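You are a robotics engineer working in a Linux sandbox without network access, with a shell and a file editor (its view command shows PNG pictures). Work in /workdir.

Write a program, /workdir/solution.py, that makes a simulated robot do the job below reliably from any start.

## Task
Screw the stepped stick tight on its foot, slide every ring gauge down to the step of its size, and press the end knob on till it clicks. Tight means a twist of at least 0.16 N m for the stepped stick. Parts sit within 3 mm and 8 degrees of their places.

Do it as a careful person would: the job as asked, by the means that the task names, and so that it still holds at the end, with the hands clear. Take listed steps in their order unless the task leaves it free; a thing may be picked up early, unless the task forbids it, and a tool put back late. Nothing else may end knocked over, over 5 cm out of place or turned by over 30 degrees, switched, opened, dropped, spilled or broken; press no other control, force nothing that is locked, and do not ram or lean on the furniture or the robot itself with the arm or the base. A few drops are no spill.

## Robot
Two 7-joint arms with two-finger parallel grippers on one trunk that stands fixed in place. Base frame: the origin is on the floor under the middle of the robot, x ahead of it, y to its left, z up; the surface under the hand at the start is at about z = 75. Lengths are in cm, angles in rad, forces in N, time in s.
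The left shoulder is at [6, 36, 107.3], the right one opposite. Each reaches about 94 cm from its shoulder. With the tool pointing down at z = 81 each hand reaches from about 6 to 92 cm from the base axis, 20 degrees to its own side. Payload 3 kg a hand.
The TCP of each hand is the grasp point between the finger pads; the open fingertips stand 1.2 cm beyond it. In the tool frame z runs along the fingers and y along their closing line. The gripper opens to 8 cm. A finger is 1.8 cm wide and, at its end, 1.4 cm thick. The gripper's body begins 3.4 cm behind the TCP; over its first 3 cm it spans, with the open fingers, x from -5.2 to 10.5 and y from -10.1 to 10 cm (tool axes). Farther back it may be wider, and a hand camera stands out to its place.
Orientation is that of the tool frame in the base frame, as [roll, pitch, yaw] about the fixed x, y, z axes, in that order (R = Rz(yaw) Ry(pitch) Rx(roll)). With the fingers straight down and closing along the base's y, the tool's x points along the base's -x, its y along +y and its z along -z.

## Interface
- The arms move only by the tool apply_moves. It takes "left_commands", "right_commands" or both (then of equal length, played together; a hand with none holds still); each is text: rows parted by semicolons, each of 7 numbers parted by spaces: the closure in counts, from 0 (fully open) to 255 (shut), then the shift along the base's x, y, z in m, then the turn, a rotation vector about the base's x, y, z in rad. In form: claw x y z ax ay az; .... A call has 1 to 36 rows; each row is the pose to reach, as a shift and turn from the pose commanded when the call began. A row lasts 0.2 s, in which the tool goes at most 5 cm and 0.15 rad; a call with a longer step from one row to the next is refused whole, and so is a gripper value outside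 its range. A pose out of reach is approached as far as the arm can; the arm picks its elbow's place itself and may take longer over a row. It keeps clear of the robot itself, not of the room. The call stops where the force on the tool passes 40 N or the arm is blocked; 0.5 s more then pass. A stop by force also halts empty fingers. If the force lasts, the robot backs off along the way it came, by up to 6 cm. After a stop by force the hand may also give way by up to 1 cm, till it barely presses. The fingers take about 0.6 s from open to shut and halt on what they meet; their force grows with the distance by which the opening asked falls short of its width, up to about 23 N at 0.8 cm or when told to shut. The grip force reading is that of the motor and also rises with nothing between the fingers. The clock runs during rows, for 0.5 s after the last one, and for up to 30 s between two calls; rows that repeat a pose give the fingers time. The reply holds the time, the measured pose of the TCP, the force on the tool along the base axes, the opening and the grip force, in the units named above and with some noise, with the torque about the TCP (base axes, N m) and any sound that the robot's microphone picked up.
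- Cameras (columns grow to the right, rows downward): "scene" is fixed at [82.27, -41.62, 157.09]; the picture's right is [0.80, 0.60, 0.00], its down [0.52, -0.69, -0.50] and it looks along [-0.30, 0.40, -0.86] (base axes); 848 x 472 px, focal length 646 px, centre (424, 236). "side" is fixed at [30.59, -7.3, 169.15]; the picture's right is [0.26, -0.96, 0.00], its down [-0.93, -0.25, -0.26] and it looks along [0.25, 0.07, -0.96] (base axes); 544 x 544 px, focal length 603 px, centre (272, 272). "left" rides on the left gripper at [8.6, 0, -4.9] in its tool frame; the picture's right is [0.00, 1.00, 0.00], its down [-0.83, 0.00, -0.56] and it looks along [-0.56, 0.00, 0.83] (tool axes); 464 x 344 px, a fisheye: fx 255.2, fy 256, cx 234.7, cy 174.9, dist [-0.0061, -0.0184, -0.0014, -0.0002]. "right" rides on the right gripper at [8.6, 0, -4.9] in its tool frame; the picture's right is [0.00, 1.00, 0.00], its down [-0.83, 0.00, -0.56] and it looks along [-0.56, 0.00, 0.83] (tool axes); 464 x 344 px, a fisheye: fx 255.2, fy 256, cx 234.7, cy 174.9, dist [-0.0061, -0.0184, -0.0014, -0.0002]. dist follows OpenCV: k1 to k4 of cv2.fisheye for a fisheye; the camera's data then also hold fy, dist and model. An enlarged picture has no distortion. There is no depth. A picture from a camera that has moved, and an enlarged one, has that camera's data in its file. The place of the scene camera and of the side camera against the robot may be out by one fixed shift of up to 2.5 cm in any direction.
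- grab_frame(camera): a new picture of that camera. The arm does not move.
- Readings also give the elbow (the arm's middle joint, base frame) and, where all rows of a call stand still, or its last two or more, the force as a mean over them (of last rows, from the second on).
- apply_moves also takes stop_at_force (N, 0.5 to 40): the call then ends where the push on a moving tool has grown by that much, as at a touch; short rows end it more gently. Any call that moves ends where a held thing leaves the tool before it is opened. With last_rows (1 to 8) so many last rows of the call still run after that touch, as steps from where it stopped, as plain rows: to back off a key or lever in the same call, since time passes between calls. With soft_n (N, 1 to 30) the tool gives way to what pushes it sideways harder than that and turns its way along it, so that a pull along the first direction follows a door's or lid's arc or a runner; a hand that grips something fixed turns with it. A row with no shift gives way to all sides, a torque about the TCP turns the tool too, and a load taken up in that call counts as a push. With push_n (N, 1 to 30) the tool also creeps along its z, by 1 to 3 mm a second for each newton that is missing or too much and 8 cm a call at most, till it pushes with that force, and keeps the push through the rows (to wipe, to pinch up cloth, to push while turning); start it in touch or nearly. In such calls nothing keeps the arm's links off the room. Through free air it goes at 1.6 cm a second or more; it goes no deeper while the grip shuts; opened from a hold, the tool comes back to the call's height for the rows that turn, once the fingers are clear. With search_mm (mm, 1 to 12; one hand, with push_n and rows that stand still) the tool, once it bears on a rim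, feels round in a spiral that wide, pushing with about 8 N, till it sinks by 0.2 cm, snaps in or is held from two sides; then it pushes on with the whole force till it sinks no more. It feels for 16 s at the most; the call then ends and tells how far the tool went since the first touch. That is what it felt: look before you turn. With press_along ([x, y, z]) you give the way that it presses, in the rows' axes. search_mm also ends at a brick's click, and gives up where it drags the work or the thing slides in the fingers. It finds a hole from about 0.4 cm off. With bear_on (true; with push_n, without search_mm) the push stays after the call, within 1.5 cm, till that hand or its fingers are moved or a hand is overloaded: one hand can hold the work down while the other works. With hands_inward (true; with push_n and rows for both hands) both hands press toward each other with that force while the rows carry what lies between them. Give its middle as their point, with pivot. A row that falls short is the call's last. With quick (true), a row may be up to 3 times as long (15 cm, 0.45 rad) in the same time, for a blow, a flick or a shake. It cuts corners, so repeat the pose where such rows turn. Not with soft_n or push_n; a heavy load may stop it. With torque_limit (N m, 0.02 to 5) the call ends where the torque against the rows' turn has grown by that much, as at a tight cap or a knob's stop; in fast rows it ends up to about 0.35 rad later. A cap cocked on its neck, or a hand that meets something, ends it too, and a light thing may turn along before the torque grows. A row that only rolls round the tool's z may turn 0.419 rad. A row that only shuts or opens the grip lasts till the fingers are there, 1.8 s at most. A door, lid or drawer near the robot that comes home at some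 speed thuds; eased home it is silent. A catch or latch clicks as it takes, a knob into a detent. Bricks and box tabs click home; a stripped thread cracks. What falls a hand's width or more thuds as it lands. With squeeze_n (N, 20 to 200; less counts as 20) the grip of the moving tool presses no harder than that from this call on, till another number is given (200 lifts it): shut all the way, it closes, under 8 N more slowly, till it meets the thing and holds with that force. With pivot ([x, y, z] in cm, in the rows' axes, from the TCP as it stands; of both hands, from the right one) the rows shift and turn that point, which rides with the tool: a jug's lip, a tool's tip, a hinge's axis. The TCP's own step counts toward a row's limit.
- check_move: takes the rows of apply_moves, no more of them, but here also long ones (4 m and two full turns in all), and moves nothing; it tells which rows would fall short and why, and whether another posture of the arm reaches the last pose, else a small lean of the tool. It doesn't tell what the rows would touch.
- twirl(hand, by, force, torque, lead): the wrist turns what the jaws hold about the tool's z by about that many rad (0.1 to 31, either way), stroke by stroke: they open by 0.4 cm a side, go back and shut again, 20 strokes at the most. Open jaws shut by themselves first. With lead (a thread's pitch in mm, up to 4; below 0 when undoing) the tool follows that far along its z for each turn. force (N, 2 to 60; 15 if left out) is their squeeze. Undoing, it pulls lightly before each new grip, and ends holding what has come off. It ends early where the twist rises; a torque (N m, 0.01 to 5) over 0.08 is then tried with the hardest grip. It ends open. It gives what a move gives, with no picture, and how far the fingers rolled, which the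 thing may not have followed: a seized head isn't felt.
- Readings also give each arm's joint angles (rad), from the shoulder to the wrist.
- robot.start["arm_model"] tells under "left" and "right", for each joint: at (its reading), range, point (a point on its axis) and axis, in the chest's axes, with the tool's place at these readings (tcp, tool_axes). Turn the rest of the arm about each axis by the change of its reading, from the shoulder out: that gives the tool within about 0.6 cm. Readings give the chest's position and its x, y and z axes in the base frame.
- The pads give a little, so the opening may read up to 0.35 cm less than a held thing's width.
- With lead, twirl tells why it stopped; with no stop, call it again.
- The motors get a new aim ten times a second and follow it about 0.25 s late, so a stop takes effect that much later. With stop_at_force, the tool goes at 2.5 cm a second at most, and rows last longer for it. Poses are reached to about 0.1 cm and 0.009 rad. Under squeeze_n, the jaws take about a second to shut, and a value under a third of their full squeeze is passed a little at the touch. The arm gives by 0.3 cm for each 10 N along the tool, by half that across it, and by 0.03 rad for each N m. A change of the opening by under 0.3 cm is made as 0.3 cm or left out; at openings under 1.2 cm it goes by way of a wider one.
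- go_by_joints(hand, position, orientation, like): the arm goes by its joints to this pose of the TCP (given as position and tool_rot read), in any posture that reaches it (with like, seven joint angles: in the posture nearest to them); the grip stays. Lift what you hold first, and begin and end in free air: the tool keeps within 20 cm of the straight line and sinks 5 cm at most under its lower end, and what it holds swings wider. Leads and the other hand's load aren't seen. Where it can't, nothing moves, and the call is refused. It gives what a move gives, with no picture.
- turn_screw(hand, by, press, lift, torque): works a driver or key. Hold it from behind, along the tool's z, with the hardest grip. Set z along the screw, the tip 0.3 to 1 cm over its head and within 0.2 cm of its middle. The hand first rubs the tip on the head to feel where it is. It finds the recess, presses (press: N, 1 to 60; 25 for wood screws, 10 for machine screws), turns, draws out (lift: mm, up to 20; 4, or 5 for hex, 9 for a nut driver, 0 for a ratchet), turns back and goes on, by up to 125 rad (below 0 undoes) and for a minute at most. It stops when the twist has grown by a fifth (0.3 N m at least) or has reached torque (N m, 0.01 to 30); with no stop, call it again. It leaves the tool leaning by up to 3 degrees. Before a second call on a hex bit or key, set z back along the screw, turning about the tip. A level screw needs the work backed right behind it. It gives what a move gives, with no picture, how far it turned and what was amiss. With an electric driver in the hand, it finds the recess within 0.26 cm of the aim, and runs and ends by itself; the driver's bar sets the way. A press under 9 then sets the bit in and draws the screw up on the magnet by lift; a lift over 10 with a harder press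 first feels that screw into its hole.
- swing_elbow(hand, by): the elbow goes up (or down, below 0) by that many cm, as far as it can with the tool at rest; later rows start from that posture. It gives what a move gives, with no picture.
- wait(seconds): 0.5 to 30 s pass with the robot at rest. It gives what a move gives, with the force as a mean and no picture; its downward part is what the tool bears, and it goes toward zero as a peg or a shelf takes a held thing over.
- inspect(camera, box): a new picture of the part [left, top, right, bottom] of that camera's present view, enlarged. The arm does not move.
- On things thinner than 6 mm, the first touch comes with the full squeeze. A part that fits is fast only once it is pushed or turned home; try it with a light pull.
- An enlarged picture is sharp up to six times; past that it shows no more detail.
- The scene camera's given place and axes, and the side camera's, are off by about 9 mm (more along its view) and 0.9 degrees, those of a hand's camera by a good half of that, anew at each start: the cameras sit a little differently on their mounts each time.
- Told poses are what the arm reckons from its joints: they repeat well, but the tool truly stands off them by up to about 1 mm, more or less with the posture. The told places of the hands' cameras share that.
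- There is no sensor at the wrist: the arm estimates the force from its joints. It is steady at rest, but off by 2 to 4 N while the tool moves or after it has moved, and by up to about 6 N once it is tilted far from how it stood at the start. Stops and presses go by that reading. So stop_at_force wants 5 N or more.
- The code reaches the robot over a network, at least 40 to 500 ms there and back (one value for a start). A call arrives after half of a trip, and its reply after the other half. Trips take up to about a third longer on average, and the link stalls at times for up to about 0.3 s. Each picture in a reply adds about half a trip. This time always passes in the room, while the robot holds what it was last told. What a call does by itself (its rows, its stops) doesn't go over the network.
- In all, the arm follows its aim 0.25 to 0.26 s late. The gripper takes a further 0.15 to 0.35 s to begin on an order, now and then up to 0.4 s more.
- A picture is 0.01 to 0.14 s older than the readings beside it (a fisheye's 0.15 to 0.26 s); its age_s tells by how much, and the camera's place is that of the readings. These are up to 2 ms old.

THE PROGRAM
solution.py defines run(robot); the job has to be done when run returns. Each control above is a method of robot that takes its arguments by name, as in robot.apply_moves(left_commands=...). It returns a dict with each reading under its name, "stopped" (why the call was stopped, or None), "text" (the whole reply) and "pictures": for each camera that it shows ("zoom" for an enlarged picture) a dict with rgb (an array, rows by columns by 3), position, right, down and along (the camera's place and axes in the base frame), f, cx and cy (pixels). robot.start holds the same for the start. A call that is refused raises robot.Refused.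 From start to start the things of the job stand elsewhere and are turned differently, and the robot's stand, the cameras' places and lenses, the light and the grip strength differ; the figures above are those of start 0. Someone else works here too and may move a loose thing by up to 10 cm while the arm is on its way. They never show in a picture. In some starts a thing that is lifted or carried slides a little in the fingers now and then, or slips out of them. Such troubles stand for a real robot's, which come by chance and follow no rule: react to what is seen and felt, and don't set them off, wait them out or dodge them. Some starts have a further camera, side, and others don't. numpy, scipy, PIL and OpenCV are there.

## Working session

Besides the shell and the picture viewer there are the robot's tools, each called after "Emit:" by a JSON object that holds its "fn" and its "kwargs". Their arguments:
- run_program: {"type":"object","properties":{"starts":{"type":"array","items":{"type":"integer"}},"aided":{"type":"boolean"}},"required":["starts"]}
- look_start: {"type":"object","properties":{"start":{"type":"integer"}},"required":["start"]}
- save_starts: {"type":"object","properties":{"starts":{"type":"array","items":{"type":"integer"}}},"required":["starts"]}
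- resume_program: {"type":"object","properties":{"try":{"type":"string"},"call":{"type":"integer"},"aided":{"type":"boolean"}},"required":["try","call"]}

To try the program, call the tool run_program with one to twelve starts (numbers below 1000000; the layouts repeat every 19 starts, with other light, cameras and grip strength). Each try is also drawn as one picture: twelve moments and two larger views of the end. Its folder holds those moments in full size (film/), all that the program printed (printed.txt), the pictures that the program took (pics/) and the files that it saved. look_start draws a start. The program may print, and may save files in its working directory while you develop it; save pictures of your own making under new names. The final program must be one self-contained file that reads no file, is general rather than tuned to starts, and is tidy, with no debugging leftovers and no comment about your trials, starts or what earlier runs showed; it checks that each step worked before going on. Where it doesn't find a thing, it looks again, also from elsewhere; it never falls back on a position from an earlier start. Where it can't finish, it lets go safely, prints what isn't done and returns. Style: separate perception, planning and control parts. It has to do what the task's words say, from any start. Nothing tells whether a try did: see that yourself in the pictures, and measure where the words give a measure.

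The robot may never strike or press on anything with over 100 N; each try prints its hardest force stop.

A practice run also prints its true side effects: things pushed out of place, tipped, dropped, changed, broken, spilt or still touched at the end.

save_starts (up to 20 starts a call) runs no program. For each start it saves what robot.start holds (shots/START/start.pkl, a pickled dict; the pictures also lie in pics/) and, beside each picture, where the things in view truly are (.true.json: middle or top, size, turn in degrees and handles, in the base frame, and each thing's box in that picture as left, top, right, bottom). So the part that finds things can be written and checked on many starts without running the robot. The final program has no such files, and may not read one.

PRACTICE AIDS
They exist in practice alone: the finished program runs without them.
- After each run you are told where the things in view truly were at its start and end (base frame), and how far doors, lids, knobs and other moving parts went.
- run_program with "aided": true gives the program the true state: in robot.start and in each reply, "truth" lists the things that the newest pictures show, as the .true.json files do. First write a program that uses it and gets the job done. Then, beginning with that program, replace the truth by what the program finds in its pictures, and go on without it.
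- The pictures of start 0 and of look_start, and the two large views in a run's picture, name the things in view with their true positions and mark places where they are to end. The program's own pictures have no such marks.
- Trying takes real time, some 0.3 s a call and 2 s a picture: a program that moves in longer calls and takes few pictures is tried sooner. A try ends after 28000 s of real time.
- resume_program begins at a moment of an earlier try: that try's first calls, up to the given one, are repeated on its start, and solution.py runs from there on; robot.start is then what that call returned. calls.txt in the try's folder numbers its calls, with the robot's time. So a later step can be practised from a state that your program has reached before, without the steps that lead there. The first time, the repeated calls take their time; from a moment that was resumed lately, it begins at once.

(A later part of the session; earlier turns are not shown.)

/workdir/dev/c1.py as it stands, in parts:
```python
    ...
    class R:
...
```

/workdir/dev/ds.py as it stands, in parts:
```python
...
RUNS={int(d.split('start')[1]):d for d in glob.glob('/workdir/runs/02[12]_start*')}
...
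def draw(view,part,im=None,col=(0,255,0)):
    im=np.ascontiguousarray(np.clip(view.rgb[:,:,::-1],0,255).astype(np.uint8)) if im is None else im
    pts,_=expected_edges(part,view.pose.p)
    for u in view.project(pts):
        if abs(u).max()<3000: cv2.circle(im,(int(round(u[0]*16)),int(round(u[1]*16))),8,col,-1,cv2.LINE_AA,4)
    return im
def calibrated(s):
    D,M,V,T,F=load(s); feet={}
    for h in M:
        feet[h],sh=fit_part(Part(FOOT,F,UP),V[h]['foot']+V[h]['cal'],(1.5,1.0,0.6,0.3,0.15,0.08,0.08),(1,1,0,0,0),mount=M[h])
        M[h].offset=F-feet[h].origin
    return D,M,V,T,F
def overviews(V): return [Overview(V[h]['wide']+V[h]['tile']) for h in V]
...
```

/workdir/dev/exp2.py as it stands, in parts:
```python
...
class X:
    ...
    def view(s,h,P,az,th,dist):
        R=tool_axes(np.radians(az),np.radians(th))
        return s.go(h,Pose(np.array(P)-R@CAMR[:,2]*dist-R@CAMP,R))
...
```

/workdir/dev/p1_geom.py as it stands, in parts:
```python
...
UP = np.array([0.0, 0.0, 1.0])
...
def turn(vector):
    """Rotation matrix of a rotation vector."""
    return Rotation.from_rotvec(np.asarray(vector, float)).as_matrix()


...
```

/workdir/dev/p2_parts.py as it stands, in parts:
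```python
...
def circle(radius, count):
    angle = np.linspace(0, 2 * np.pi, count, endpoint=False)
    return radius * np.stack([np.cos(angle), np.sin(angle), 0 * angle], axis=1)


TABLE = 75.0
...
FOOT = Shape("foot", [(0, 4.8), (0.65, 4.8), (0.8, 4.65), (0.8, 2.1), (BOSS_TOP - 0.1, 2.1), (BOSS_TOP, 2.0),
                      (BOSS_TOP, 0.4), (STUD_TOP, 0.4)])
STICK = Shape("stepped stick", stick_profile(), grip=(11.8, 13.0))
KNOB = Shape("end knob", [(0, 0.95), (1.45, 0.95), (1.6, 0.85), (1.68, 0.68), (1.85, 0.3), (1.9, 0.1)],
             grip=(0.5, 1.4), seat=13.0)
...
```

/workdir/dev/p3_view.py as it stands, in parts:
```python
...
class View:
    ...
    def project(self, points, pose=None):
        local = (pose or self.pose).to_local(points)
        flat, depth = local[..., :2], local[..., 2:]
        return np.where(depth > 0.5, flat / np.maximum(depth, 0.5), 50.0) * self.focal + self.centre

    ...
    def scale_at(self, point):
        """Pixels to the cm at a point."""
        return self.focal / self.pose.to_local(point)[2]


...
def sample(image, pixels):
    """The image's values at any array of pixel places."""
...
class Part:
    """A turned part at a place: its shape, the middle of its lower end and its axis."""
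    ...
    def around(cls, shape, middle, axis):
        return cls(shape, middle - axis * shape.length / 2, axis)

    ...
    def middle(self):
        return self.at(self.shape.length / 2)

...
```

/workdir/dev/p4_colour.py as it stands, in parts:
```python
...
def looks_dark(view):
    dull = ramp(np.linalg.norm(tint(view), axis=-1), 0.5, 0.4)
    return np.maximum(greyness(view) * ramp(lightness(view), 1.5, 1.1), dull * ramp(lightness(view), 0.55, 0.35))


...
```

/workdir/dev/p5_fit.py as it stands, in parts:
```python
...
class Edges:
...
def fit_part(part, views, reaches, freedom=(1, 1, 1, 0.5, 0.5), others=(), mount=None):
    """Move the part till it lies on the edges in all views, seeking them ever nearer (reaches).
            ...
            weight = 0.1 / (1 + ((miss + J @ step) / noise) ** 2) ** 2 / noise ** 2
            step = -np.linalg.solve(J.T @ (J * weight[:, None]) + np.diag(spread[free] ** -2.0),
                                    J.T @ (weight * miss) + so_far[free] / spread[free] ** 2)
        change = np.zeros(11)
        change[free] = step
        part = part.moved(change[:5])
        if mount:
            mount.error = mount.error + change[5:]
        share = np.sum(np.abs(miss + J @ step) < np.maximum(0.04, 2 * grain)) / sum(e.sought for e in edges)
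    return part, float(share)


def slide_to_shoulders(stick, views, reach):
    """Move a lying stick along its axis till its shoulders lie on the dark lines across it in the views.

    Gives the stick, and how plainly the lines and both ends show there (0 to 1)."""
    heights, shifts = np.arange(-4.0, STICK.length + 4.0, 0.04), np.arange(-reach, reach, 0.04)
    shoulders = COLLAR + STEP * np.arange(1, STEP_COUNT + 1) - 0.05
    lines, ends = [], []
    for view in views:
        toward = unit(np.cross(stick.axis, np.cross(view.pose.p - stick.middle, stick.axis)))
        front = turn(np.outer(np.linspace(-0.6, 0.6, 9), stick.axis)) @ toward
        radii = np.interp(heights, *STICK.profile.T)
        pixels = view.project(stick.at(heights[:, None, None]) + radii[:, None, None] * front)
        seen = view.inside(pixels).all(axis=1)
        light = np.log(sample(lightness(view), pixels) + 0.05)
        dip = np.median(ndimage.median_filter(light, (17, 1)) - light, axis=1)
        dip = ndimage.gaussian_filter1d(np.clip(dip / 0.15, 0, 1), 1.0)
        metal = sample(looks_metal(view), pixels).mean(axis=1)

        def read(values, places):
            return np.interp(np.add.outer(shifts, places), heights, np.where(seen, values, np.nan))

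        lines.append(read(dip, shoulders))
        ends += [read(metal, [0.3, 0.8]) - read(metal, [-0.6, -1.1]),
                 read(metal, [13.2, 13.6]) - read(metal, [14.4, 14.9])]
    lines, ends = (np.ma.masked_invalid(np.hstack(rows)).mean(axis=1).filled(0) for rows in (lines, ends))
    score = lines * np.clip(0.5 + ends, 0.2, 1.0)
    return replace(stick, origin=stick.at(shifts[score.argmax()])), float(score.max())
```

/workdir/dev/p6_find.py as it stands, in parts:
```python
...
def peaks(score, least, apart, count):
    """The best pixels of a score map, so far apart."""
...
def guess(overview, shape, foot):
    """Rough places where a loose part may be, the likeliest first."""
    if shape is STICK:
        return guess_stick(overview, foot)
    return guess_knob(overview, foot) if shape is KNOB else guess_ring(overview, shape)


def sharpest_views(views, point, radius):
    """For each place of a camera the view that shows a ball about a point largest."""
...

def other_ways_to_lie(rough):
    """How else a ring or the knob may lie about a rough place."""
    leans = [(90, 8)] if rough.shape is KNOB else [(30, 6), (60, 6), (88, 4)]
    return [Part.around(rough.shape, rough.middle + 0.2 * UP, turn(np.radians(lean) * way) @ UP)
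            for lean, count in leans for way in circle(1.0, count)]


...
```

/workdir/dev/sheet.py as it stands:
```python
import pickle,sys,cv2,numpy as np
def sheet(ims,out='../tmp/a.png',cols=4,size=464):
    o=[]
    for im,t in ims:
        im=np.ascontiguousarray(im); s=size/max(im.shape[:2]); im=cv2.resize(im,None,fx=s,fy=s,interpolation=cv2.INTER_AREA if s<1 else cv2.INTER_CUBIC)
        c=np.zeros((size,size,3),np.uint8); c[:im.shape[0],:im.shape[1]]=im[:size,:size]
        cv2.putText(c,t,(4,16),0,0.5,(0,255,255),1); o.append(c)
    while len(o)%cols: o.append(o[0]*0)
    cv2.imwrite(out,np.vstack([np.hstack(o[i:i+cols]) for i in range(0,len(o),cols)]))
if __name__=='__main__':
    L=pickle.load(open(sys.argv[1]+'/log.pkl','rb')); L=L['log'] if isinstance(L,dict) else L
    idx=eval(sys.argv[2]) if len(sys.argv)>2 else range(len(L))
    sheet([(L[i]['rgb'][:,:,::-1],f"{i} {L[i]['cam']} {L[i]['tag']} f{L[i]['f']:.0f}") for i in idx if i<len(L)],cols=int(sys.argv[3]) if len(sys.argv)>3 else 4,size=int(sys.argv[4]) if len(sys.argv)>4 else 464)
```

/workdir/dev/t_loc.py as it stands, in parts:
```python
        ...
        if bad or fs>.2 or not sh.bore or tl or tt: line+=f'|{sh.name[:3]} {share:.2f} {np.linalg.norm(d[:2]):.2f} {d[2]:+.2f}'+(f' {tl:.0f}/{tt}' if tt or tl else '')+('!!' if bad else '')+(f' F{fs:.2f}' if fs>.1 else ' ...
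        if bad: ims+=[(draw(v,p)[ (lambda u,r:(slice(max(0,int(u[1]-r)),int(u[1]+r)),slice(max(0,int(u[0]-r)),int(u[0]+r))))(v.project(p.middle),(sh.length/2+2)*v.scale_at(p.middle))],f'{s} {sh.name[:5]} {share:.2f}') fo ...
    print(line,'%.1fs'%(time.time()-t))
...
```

View /workdir/tmp/a.png

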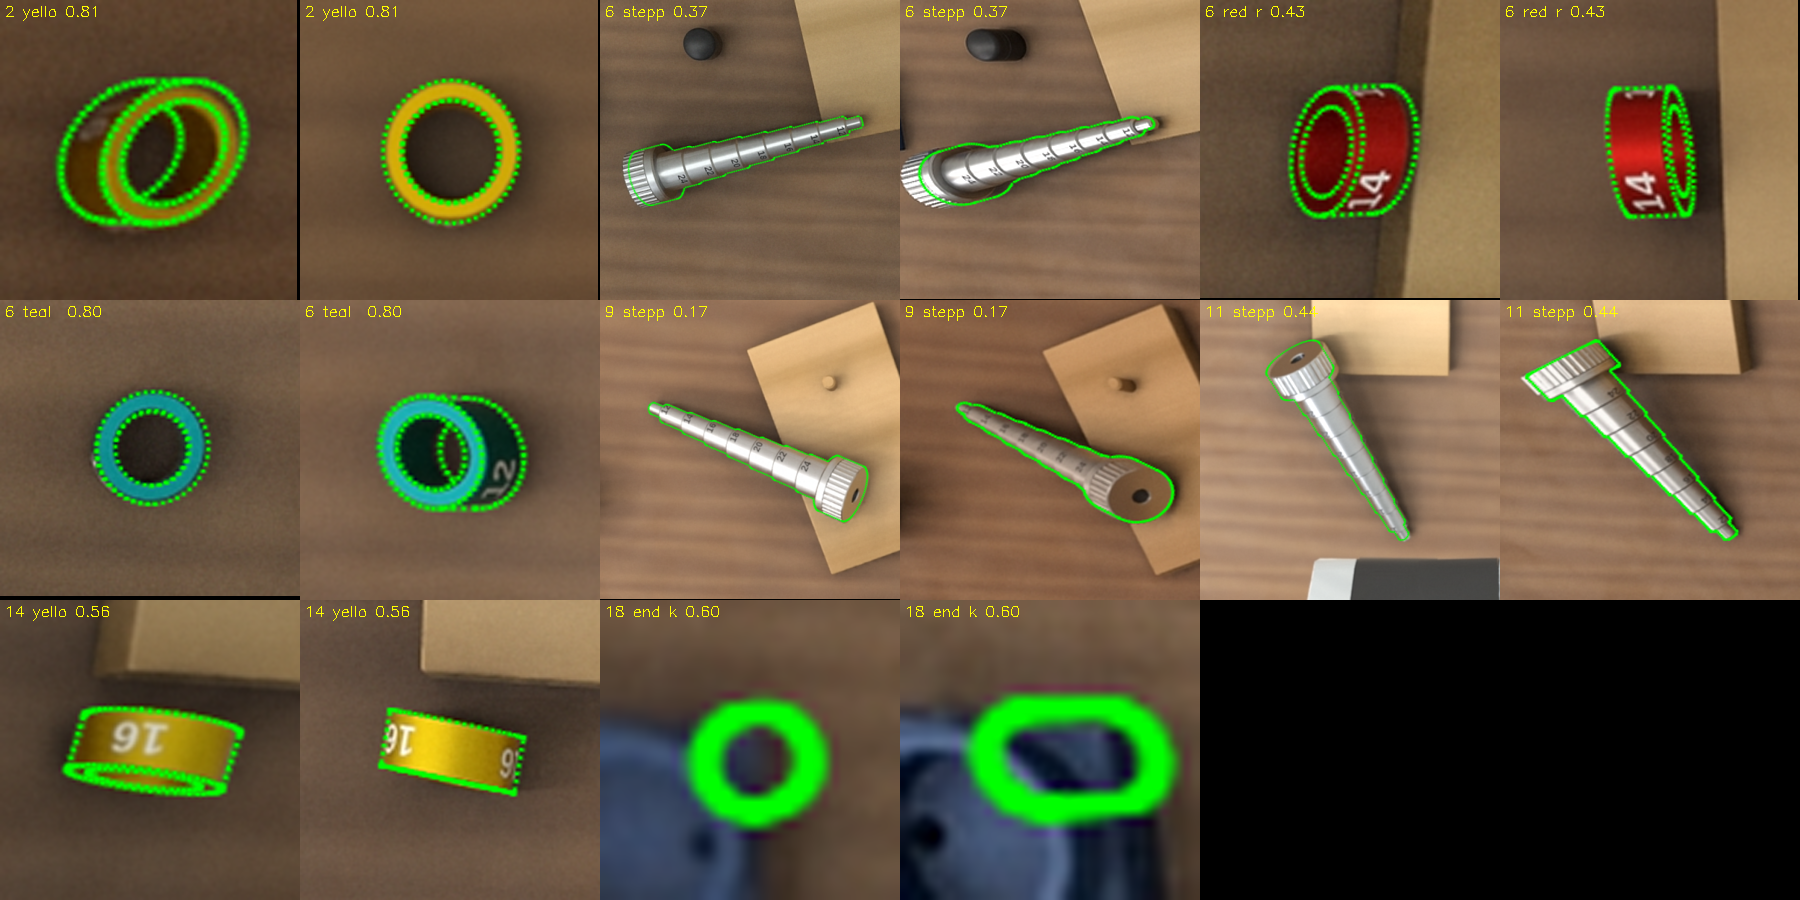

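```bash
cd /workdir/dev && python3 - <<'E'
s=open('p6_find.py').read()
a=s.index('def other_ways_to_lie')
s=s[:a]+'''SETTLING = (0.9, 0.6, 0.35, 0.2, 0.12, 0.08)

# Tilt (degrees) and height of the middle of the lying stick, with either end on the table or on something low.
STICK_RESTS = [(96, 1.2), (90, 1.65), (101, 1.7), (85, 2.2), (96, 2.2)]


def settle_stick(rough, views, others):
    """The lying stick fitted to the views at its height and tilt, and how well it fits."""
    stick, _ = fit_part(rough, views, SETTLING[:3], (1, 1, 0, 0.2, 0), others)
    stick, _ = slide_to_shoulders(stick, views, 2.4)
    stick, share = fit_part(stick, views, SETTLING[2:], (1, 1, 0, 0.2, 0), others)
    stick, plainness = slide_to_shoulders(stick, views, 0.8)
    return stick, np.sqrt(share * plainness)


def settle(rough, views, others, lean):
    """A ring or the knob fitted to the views, and how well it fits."""
    part, share = fit_part(rough, views, SETTLING, (1, 1, 1, lean, lean), others)
    if part.shape is KNOB and share:
        body = part.middle + 0.5 * np.vstack([np.eye(3), -np.eye(3)])
        share *= np.mean([sample(looks_dark(view), view.project(body)) for view in views])
    return part, share


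def other_ways_to_lie(rough):
    """How else a ring or the knob may lie about a rough place."""
    leans = [(90, 8)] if rough.shape is KNOB else [(30, 6), (60, 6), (88, 4)]
    return [Part.around(rough.shape, rough.middle + 0.2 * UP, turn(np.radians(lean) * way) @ UP)
            for lean, count in leans for way in circle(1.0, count)]


def best_of(fits):
    return max(fits, key=lambda fit: fit[1], default=(None, 0.0))


def fit_near(rough, views, others):
    """How a part lies near a rough place, and how well that fits the views."""
    views = sharpest_views(views, rough.middle, rough.shape.length / 2 + 1.0)
    if rough.shape is STICK:
        rests = [Part.around(STICK, np.append(rough.middle[:2], TABLE + height),
                             np.sin(np.radians(tilt)) * rough.axis + np.cos(np.radians(tilt)) * UP)
                 for tilt, height in STICK_RESTS]
        return best_of(settle_stick(rest, views, others) for rest in rests)
    flat, share = settle(rough, views, others, 0.0)
    if share > 0.75:
        return flat, share
    leaning, better = best_of(settle(way, views, others, 0.5) for way in other_ways_to_lie(rough))
    return (leaning, better) if better > share + 0.08 else (flat, share)


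def locate(roughs, views, others):
    """The place near any of the rough ones where a part fits the views best, and how well it fits."""
    return best_of(fit_near(rough, views, others) for k, rough in enumerate(roughs)
                   if all(np.linalg.norm(rough.origin - earlier.origin) > 0.6 for earlier in roughs[:k]))
'''
open('p6_find.py','w').write(s)
s=open('p5_fit.py').read()
s=s.replace("np.maximum(0.04, 2 * grain)","np.clip(2 * grain, 0.04, 0.1)")
s=s.replace("score = lines * np.clip(0.5 + ends, 0.2, 1.0)","score = (0.2 + 0.8 * lines) * np.clip(0.3 + ends, 0.1, 1.0)")
open('p5_fit.py','w').write(s)
s=open('t_loc.py').read()
s=s.replace("if bad: ims+=","if sh is KNOB and s==18: p,share=locate([g for g in G if np.linalg.norm(g.middle-tr['centre'])<3],views,found[:-1]+[foot]); bad=1; print(p.middle,p.axis,share)\n        if bad: ims+=")
open('t_loc.py','w').write(s)
E
python3 t_loc.py
```

```text
 1 |ste 0.56 0.02 -0.07 96/96|blu 0.84 0.03 -0.04 5/6|end 0.98 0.04 +0.05 F0.75 9.3s
 2 |ste 0.53 0.04 +0.00 96/96|yel 0.81 0.10 +0.20 9/0!! F0.24|end 0.90 0.04 +0.15 F0.17 13.4s
 3 |ste 0.57 0.03 -0.02 101/101 F0.19|blu 0.85 0.02 -0.06 19/21|end 0.96 0.06 +0.11 F0.21 10.0sTraceback (most recent call last):
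  File "/workdir/dev/t_loc.py", line 10, in <module>
    p,share=locate(G,views,found+[foot]); tr=T[sh.name]
            ~~~~~~^^^^^^^^^^^^^^^^^^^^^^
  File "<string>", line 920, in locate
  File "<string>", line 900, in best_of
  File "<string>", line 920, in <genexpr>
  File "<string>", line 910, in fit_near
  File "<string>", line 900, in best_of
  File "<string>", line 910, in <genexpr>
  File "<string>", line 877, in settle_stick
  File "<string>", line 687, in slide_to_shoulders
  File "<string>", line 687, in <genexpr>
    return _nx.concatenate(arrs, 1, dtype=dtype, casting=casting)
           ~~~~~~~~~~~~~~~^^^^^^^^^^^^^^^^^^^^^^^^^^^^^^^^^^^^^^^
ValueError: need at least one array to concatenate
```

View /workdir/tmp/a.png

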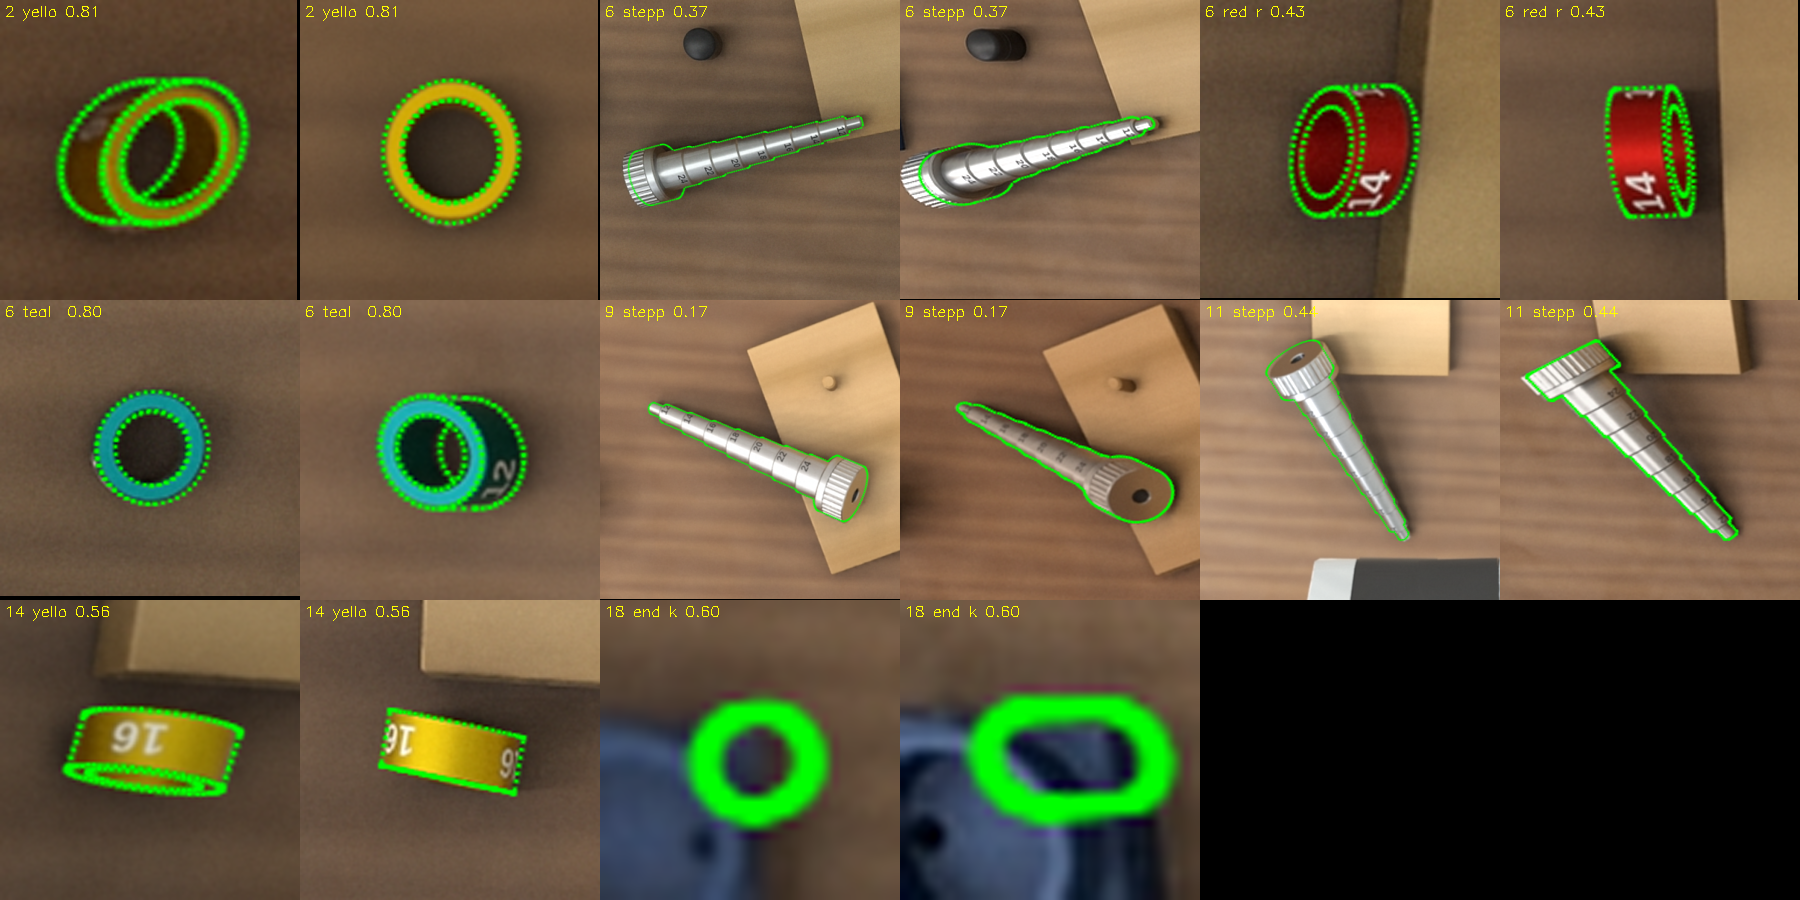

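```bash
cd /workdir/dev && python3 - <<'E'
s=open('p6_find.py').read()
s=s.replace("""    if rough.shape is STICK:
        rests =""","""    if not views:
        return rough, 0.0
    if rough.shape is STICK:
        rests =""")
open('p6_find.py','w').write(s)
E
cat > t_loc.py <<'E'
import os; os.environ['OMP_NUM_THREADS']=os.environ['OPENBLAS_NUM_THREADS']='1'
from ds import *
from multiprocessing import Pool
cv2.setNumThreads(1)
def crops(views,p,tag):
    out=[]
    for v in sharpest_views(views,p.middle,p.shape.length/2+1):
        u=v.project(p.middle); r=(p.shape.length/2+2)*v.scale_at(p.middle)
        out.append((draw(v,p)[max(0,int(u[1]-r)):int(u[1]+r),max(0,int(u[0]-r)):int(u[0]+r)],tag))
    return out
def one(s):
    ims=[]
    D,M,V,T,F=calibrated(s); t=time.time(); O=overviews(V); foot=Part(FOOT,F,UP)
    views=[v for h in V for k in V[h] if k!='cal' for v in V[h][k]]
    line=f'{s:2d} '; found=[]
    for sh in eval(sys.argv[1]):
        G=[g for o in O for g in guess(o,sh,foot)]; tr=T[sh.name]
        near=[np.linalg.norm(g.middle-tr['centre'])<3+4*(sh is STICK) for g in G]
        p,share=locate([g for g,n in zip(G,near) if n],views,found+[foot])
        q,fs=locate([g for g,n in zip(G,near) if not n],views,found+[foot])
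        if p is None: line+='| NONE '; continue
        found.append(p); d=p.middle-tr['centre']; tl=np.degrees(p.tilt); tt=tr['tilt']
        if sh.bore: tl=min(tl,180-tl); tt=min(tt,180-tt)
        bad=np.abs(d).max()>0.25 or abs(tl-tt)>5 or share<(0.35 if sh is STICK else 0.6)
        if bad or fs>.2 or not sh.bore or tl or tt: line+=f'|{sh.name[:3]} {share:.2f} {np.linalg.norm(d[:2]):.2f} {d[2]:+.2f}'+(f' {tl:.0f}/{tt}' if tt or tl else '')+('!!' if bad else '')+(f' F{fs:.2f}' if fs>.1 else '')
        if bad: ims+=crops(views,p,f'{s} {sh.name[:5]} {share:.2f}')
        if fs>0.4: ims+=crops(views,q,f'{s} FALSE {fs:.2f} {q.middle.round(0)}')
    return line+' %.1fs'%(time.time()-t),ims
if __name__=='__main__':
    ims=[]
    for line,i in Pool(2).imap(one,[int(a) for a in sys.argv[2:]] or sorted(RUNS)): print(line); ims+=i
    if ims: sheet(ims[:24],cols=6,size=280)
E
python3 t_loc.py "[STICK,KNOB]"
```

```text
 1 |ste 0.56 0.02 -0.07 96/96|end 0.98 0.04 +0.05 F0.59 5.6s
 2 |ste 0.53 0.04 +0.00 96/96|end 0.90 0.04 +0.15 F0.17 5.3s
 3 |ste 0.57 0.03 -0.02 101/101 F0.19|end 0.96 0.06 +0.11 F0.22 4.4s
 4 |ste 0.48 0.06 +0.00 96/96|end 0.75 0.10 +0.07 F0.34 4.5s
 5 |ste 0.44 0.27 -0.05 90/90|end 0.96 0.07 +0.14 F0.33 5.0s
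 6 |ste 0.56 0.12 +0.05 90/91 F0.19|end 0.84 0.04 +0.12 F0.25 5.1s
 7 |ste 0.63 0.07 -0.05 90/89|end 0.95 0.06 +0.08 F0.19 5.0s
 8 |ste 0.49 0.13 +0.00 96/96|end 0.78 0.05 +0.08 F0.43 4.9s
 9 |ste 0.37 0.09 -0.07 101/101 F0.10|end 1.00 0.06 +0.10 F0.47 3.9s
10 |ste 0.65 0.05 +0.00 96/96|end 0.97 0.02 +0.11 F0.38 4.0s
11 |ste 0.52 0.10 +0.02 101/101 F0.20|end 0.76 0.04 +0.01 96/98 F0.20 4.7s
13 |ste 0.50 0.05 -0.00 96/96|end 0.91 0.04 +0.07 F0.41 4.2s
14 |ste 0.58 0.03 -0.05 90/90 F0.11|end 0.97 0.07 +0.07 F0.39 5.1s
15 |ste 0.58 0.05 +0.00 96/96|end 0.91 0.04 +0.11 F0.32 4.7s
18 |ste 0.63 0.02 +0.09 85/85|end 0.59 0.09 -0.06 0/10!! F0.30 5.7s
19 |ste 0.48 0.06 +0.05 90/91|end 0.98 0.04 +0.13 F0.27 4.7s
```

View /workdir/tmp/a.png

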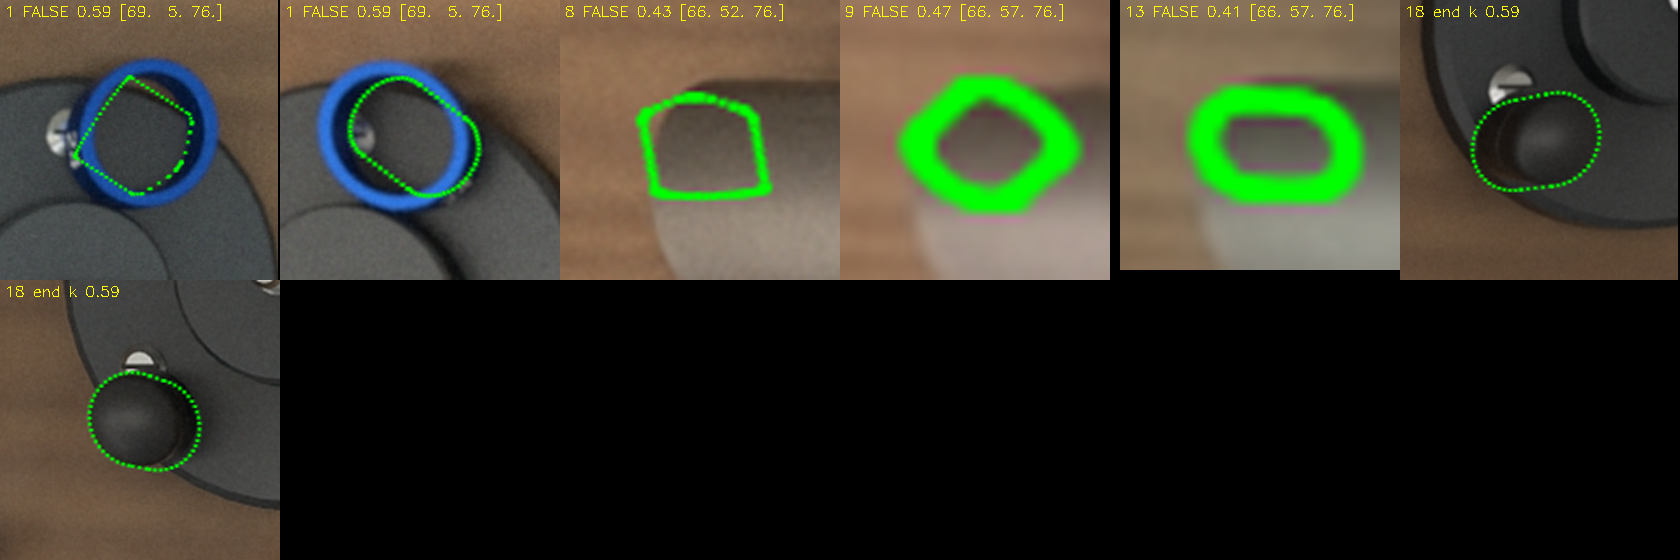

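```bash
cd /workdir/dev && cat > t_peg.py <<'E'
from ds import *
ims=[]
for s in (19,11,10,5):
    D,M,V,T,F=calibrated(s)
    for name,h,top in (('gauge board','right',1.6),('stick board','left',2.0)):
        t=T[name]; c=np.array(t['centre']); R=turn(UP*np.radians(t['yaw']))
        u,v=np.mgrid[-10:10:0.05,-10:10:0.05]
        P=np.stack([v,u,0*u],-1)@R.T+[c[0],c[1],75+top]
        vw=sharpest_views(V[h]['wide']+V[h]['tile'],c,6)[0]
        im=sample(vw.rgb,vw.project(P))[:,:,::-1].copy()
        for k in range(-10,11):
            cv2.line(im,(200+20*k,0),(200+20*k,6+6*(k%5==0)),(0,255,0)); cv2.line(im,(0,200+20*k),(6+6*(k%5==0),200+20*k),(0,255,0))
        pegs=[(x,-5.5) for x in(-5.5,0,5.5)]
        ims.append((im,f'{s} {t["size"]} {t["yaw"]}'))
        g=cv2.GaussianBlur(im[...,1].astype(np.float32),(0,0),1); 
        def band(a,b):
            r=np.hypot(*np.mgrid[-16:17,-16:17])/20; k=((r>=a)&(r<=b)).astype(np.float32); return cv2.filter2D(g,-1,k/k.sum())
        sc=(band(0,0.33)-band(0.45,0.7)); sc[(abs(v)>t['size'][0]/2-1)|(abs(u)>t['size'][1]/2-1)]=0
        print(s,name,sorted([tuple((np.array(p)/20-10).round(2).tolist()) for p in peaks(sc,3,40,7 if top<2 else 1)],key=lambda p:(round(p[1]/3),p[0])))
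sheet(ims,cols=4,size=400)
E
python3 t_peg.py
```

```text
19 gauge board [(-5.6, -5.55), (0.05, -5.55), (5.55, -5.5), (-2.8, -0.05), (2.7, -0.05), (-5.55, 5.5), (0.0, 5.4)]
19 stick board [(-0.05, 3.45)]
11 gauge board [(-5.55, -5.5), (0.05, -5.55), (5.55, -5.55), (-2.8, -0.05), (2.8, -0.15), (-5.5, 5.5), (0.0, 5.45)]
11 stick board [(-3.0, -5.8)]
10 gauge board [(-5.5, -5.45), (0.0, -5.45), (5.5, -5.45), (-2.8, 0.05), (2.8, 0.05), (-5.5, 5.55), (-0.05, 5.5)]
10 stick board [(0.0, 3.5)]
5 gauge board [(-5.5, -5.5), (0.0, -5.55), (5.5, -5.45), (-2.8, 0.0), (2.8, 0.0), (-5.55, 5.55), (-0.05, 5.4)]
5 stick board [(-2.85, -4.15)]
```

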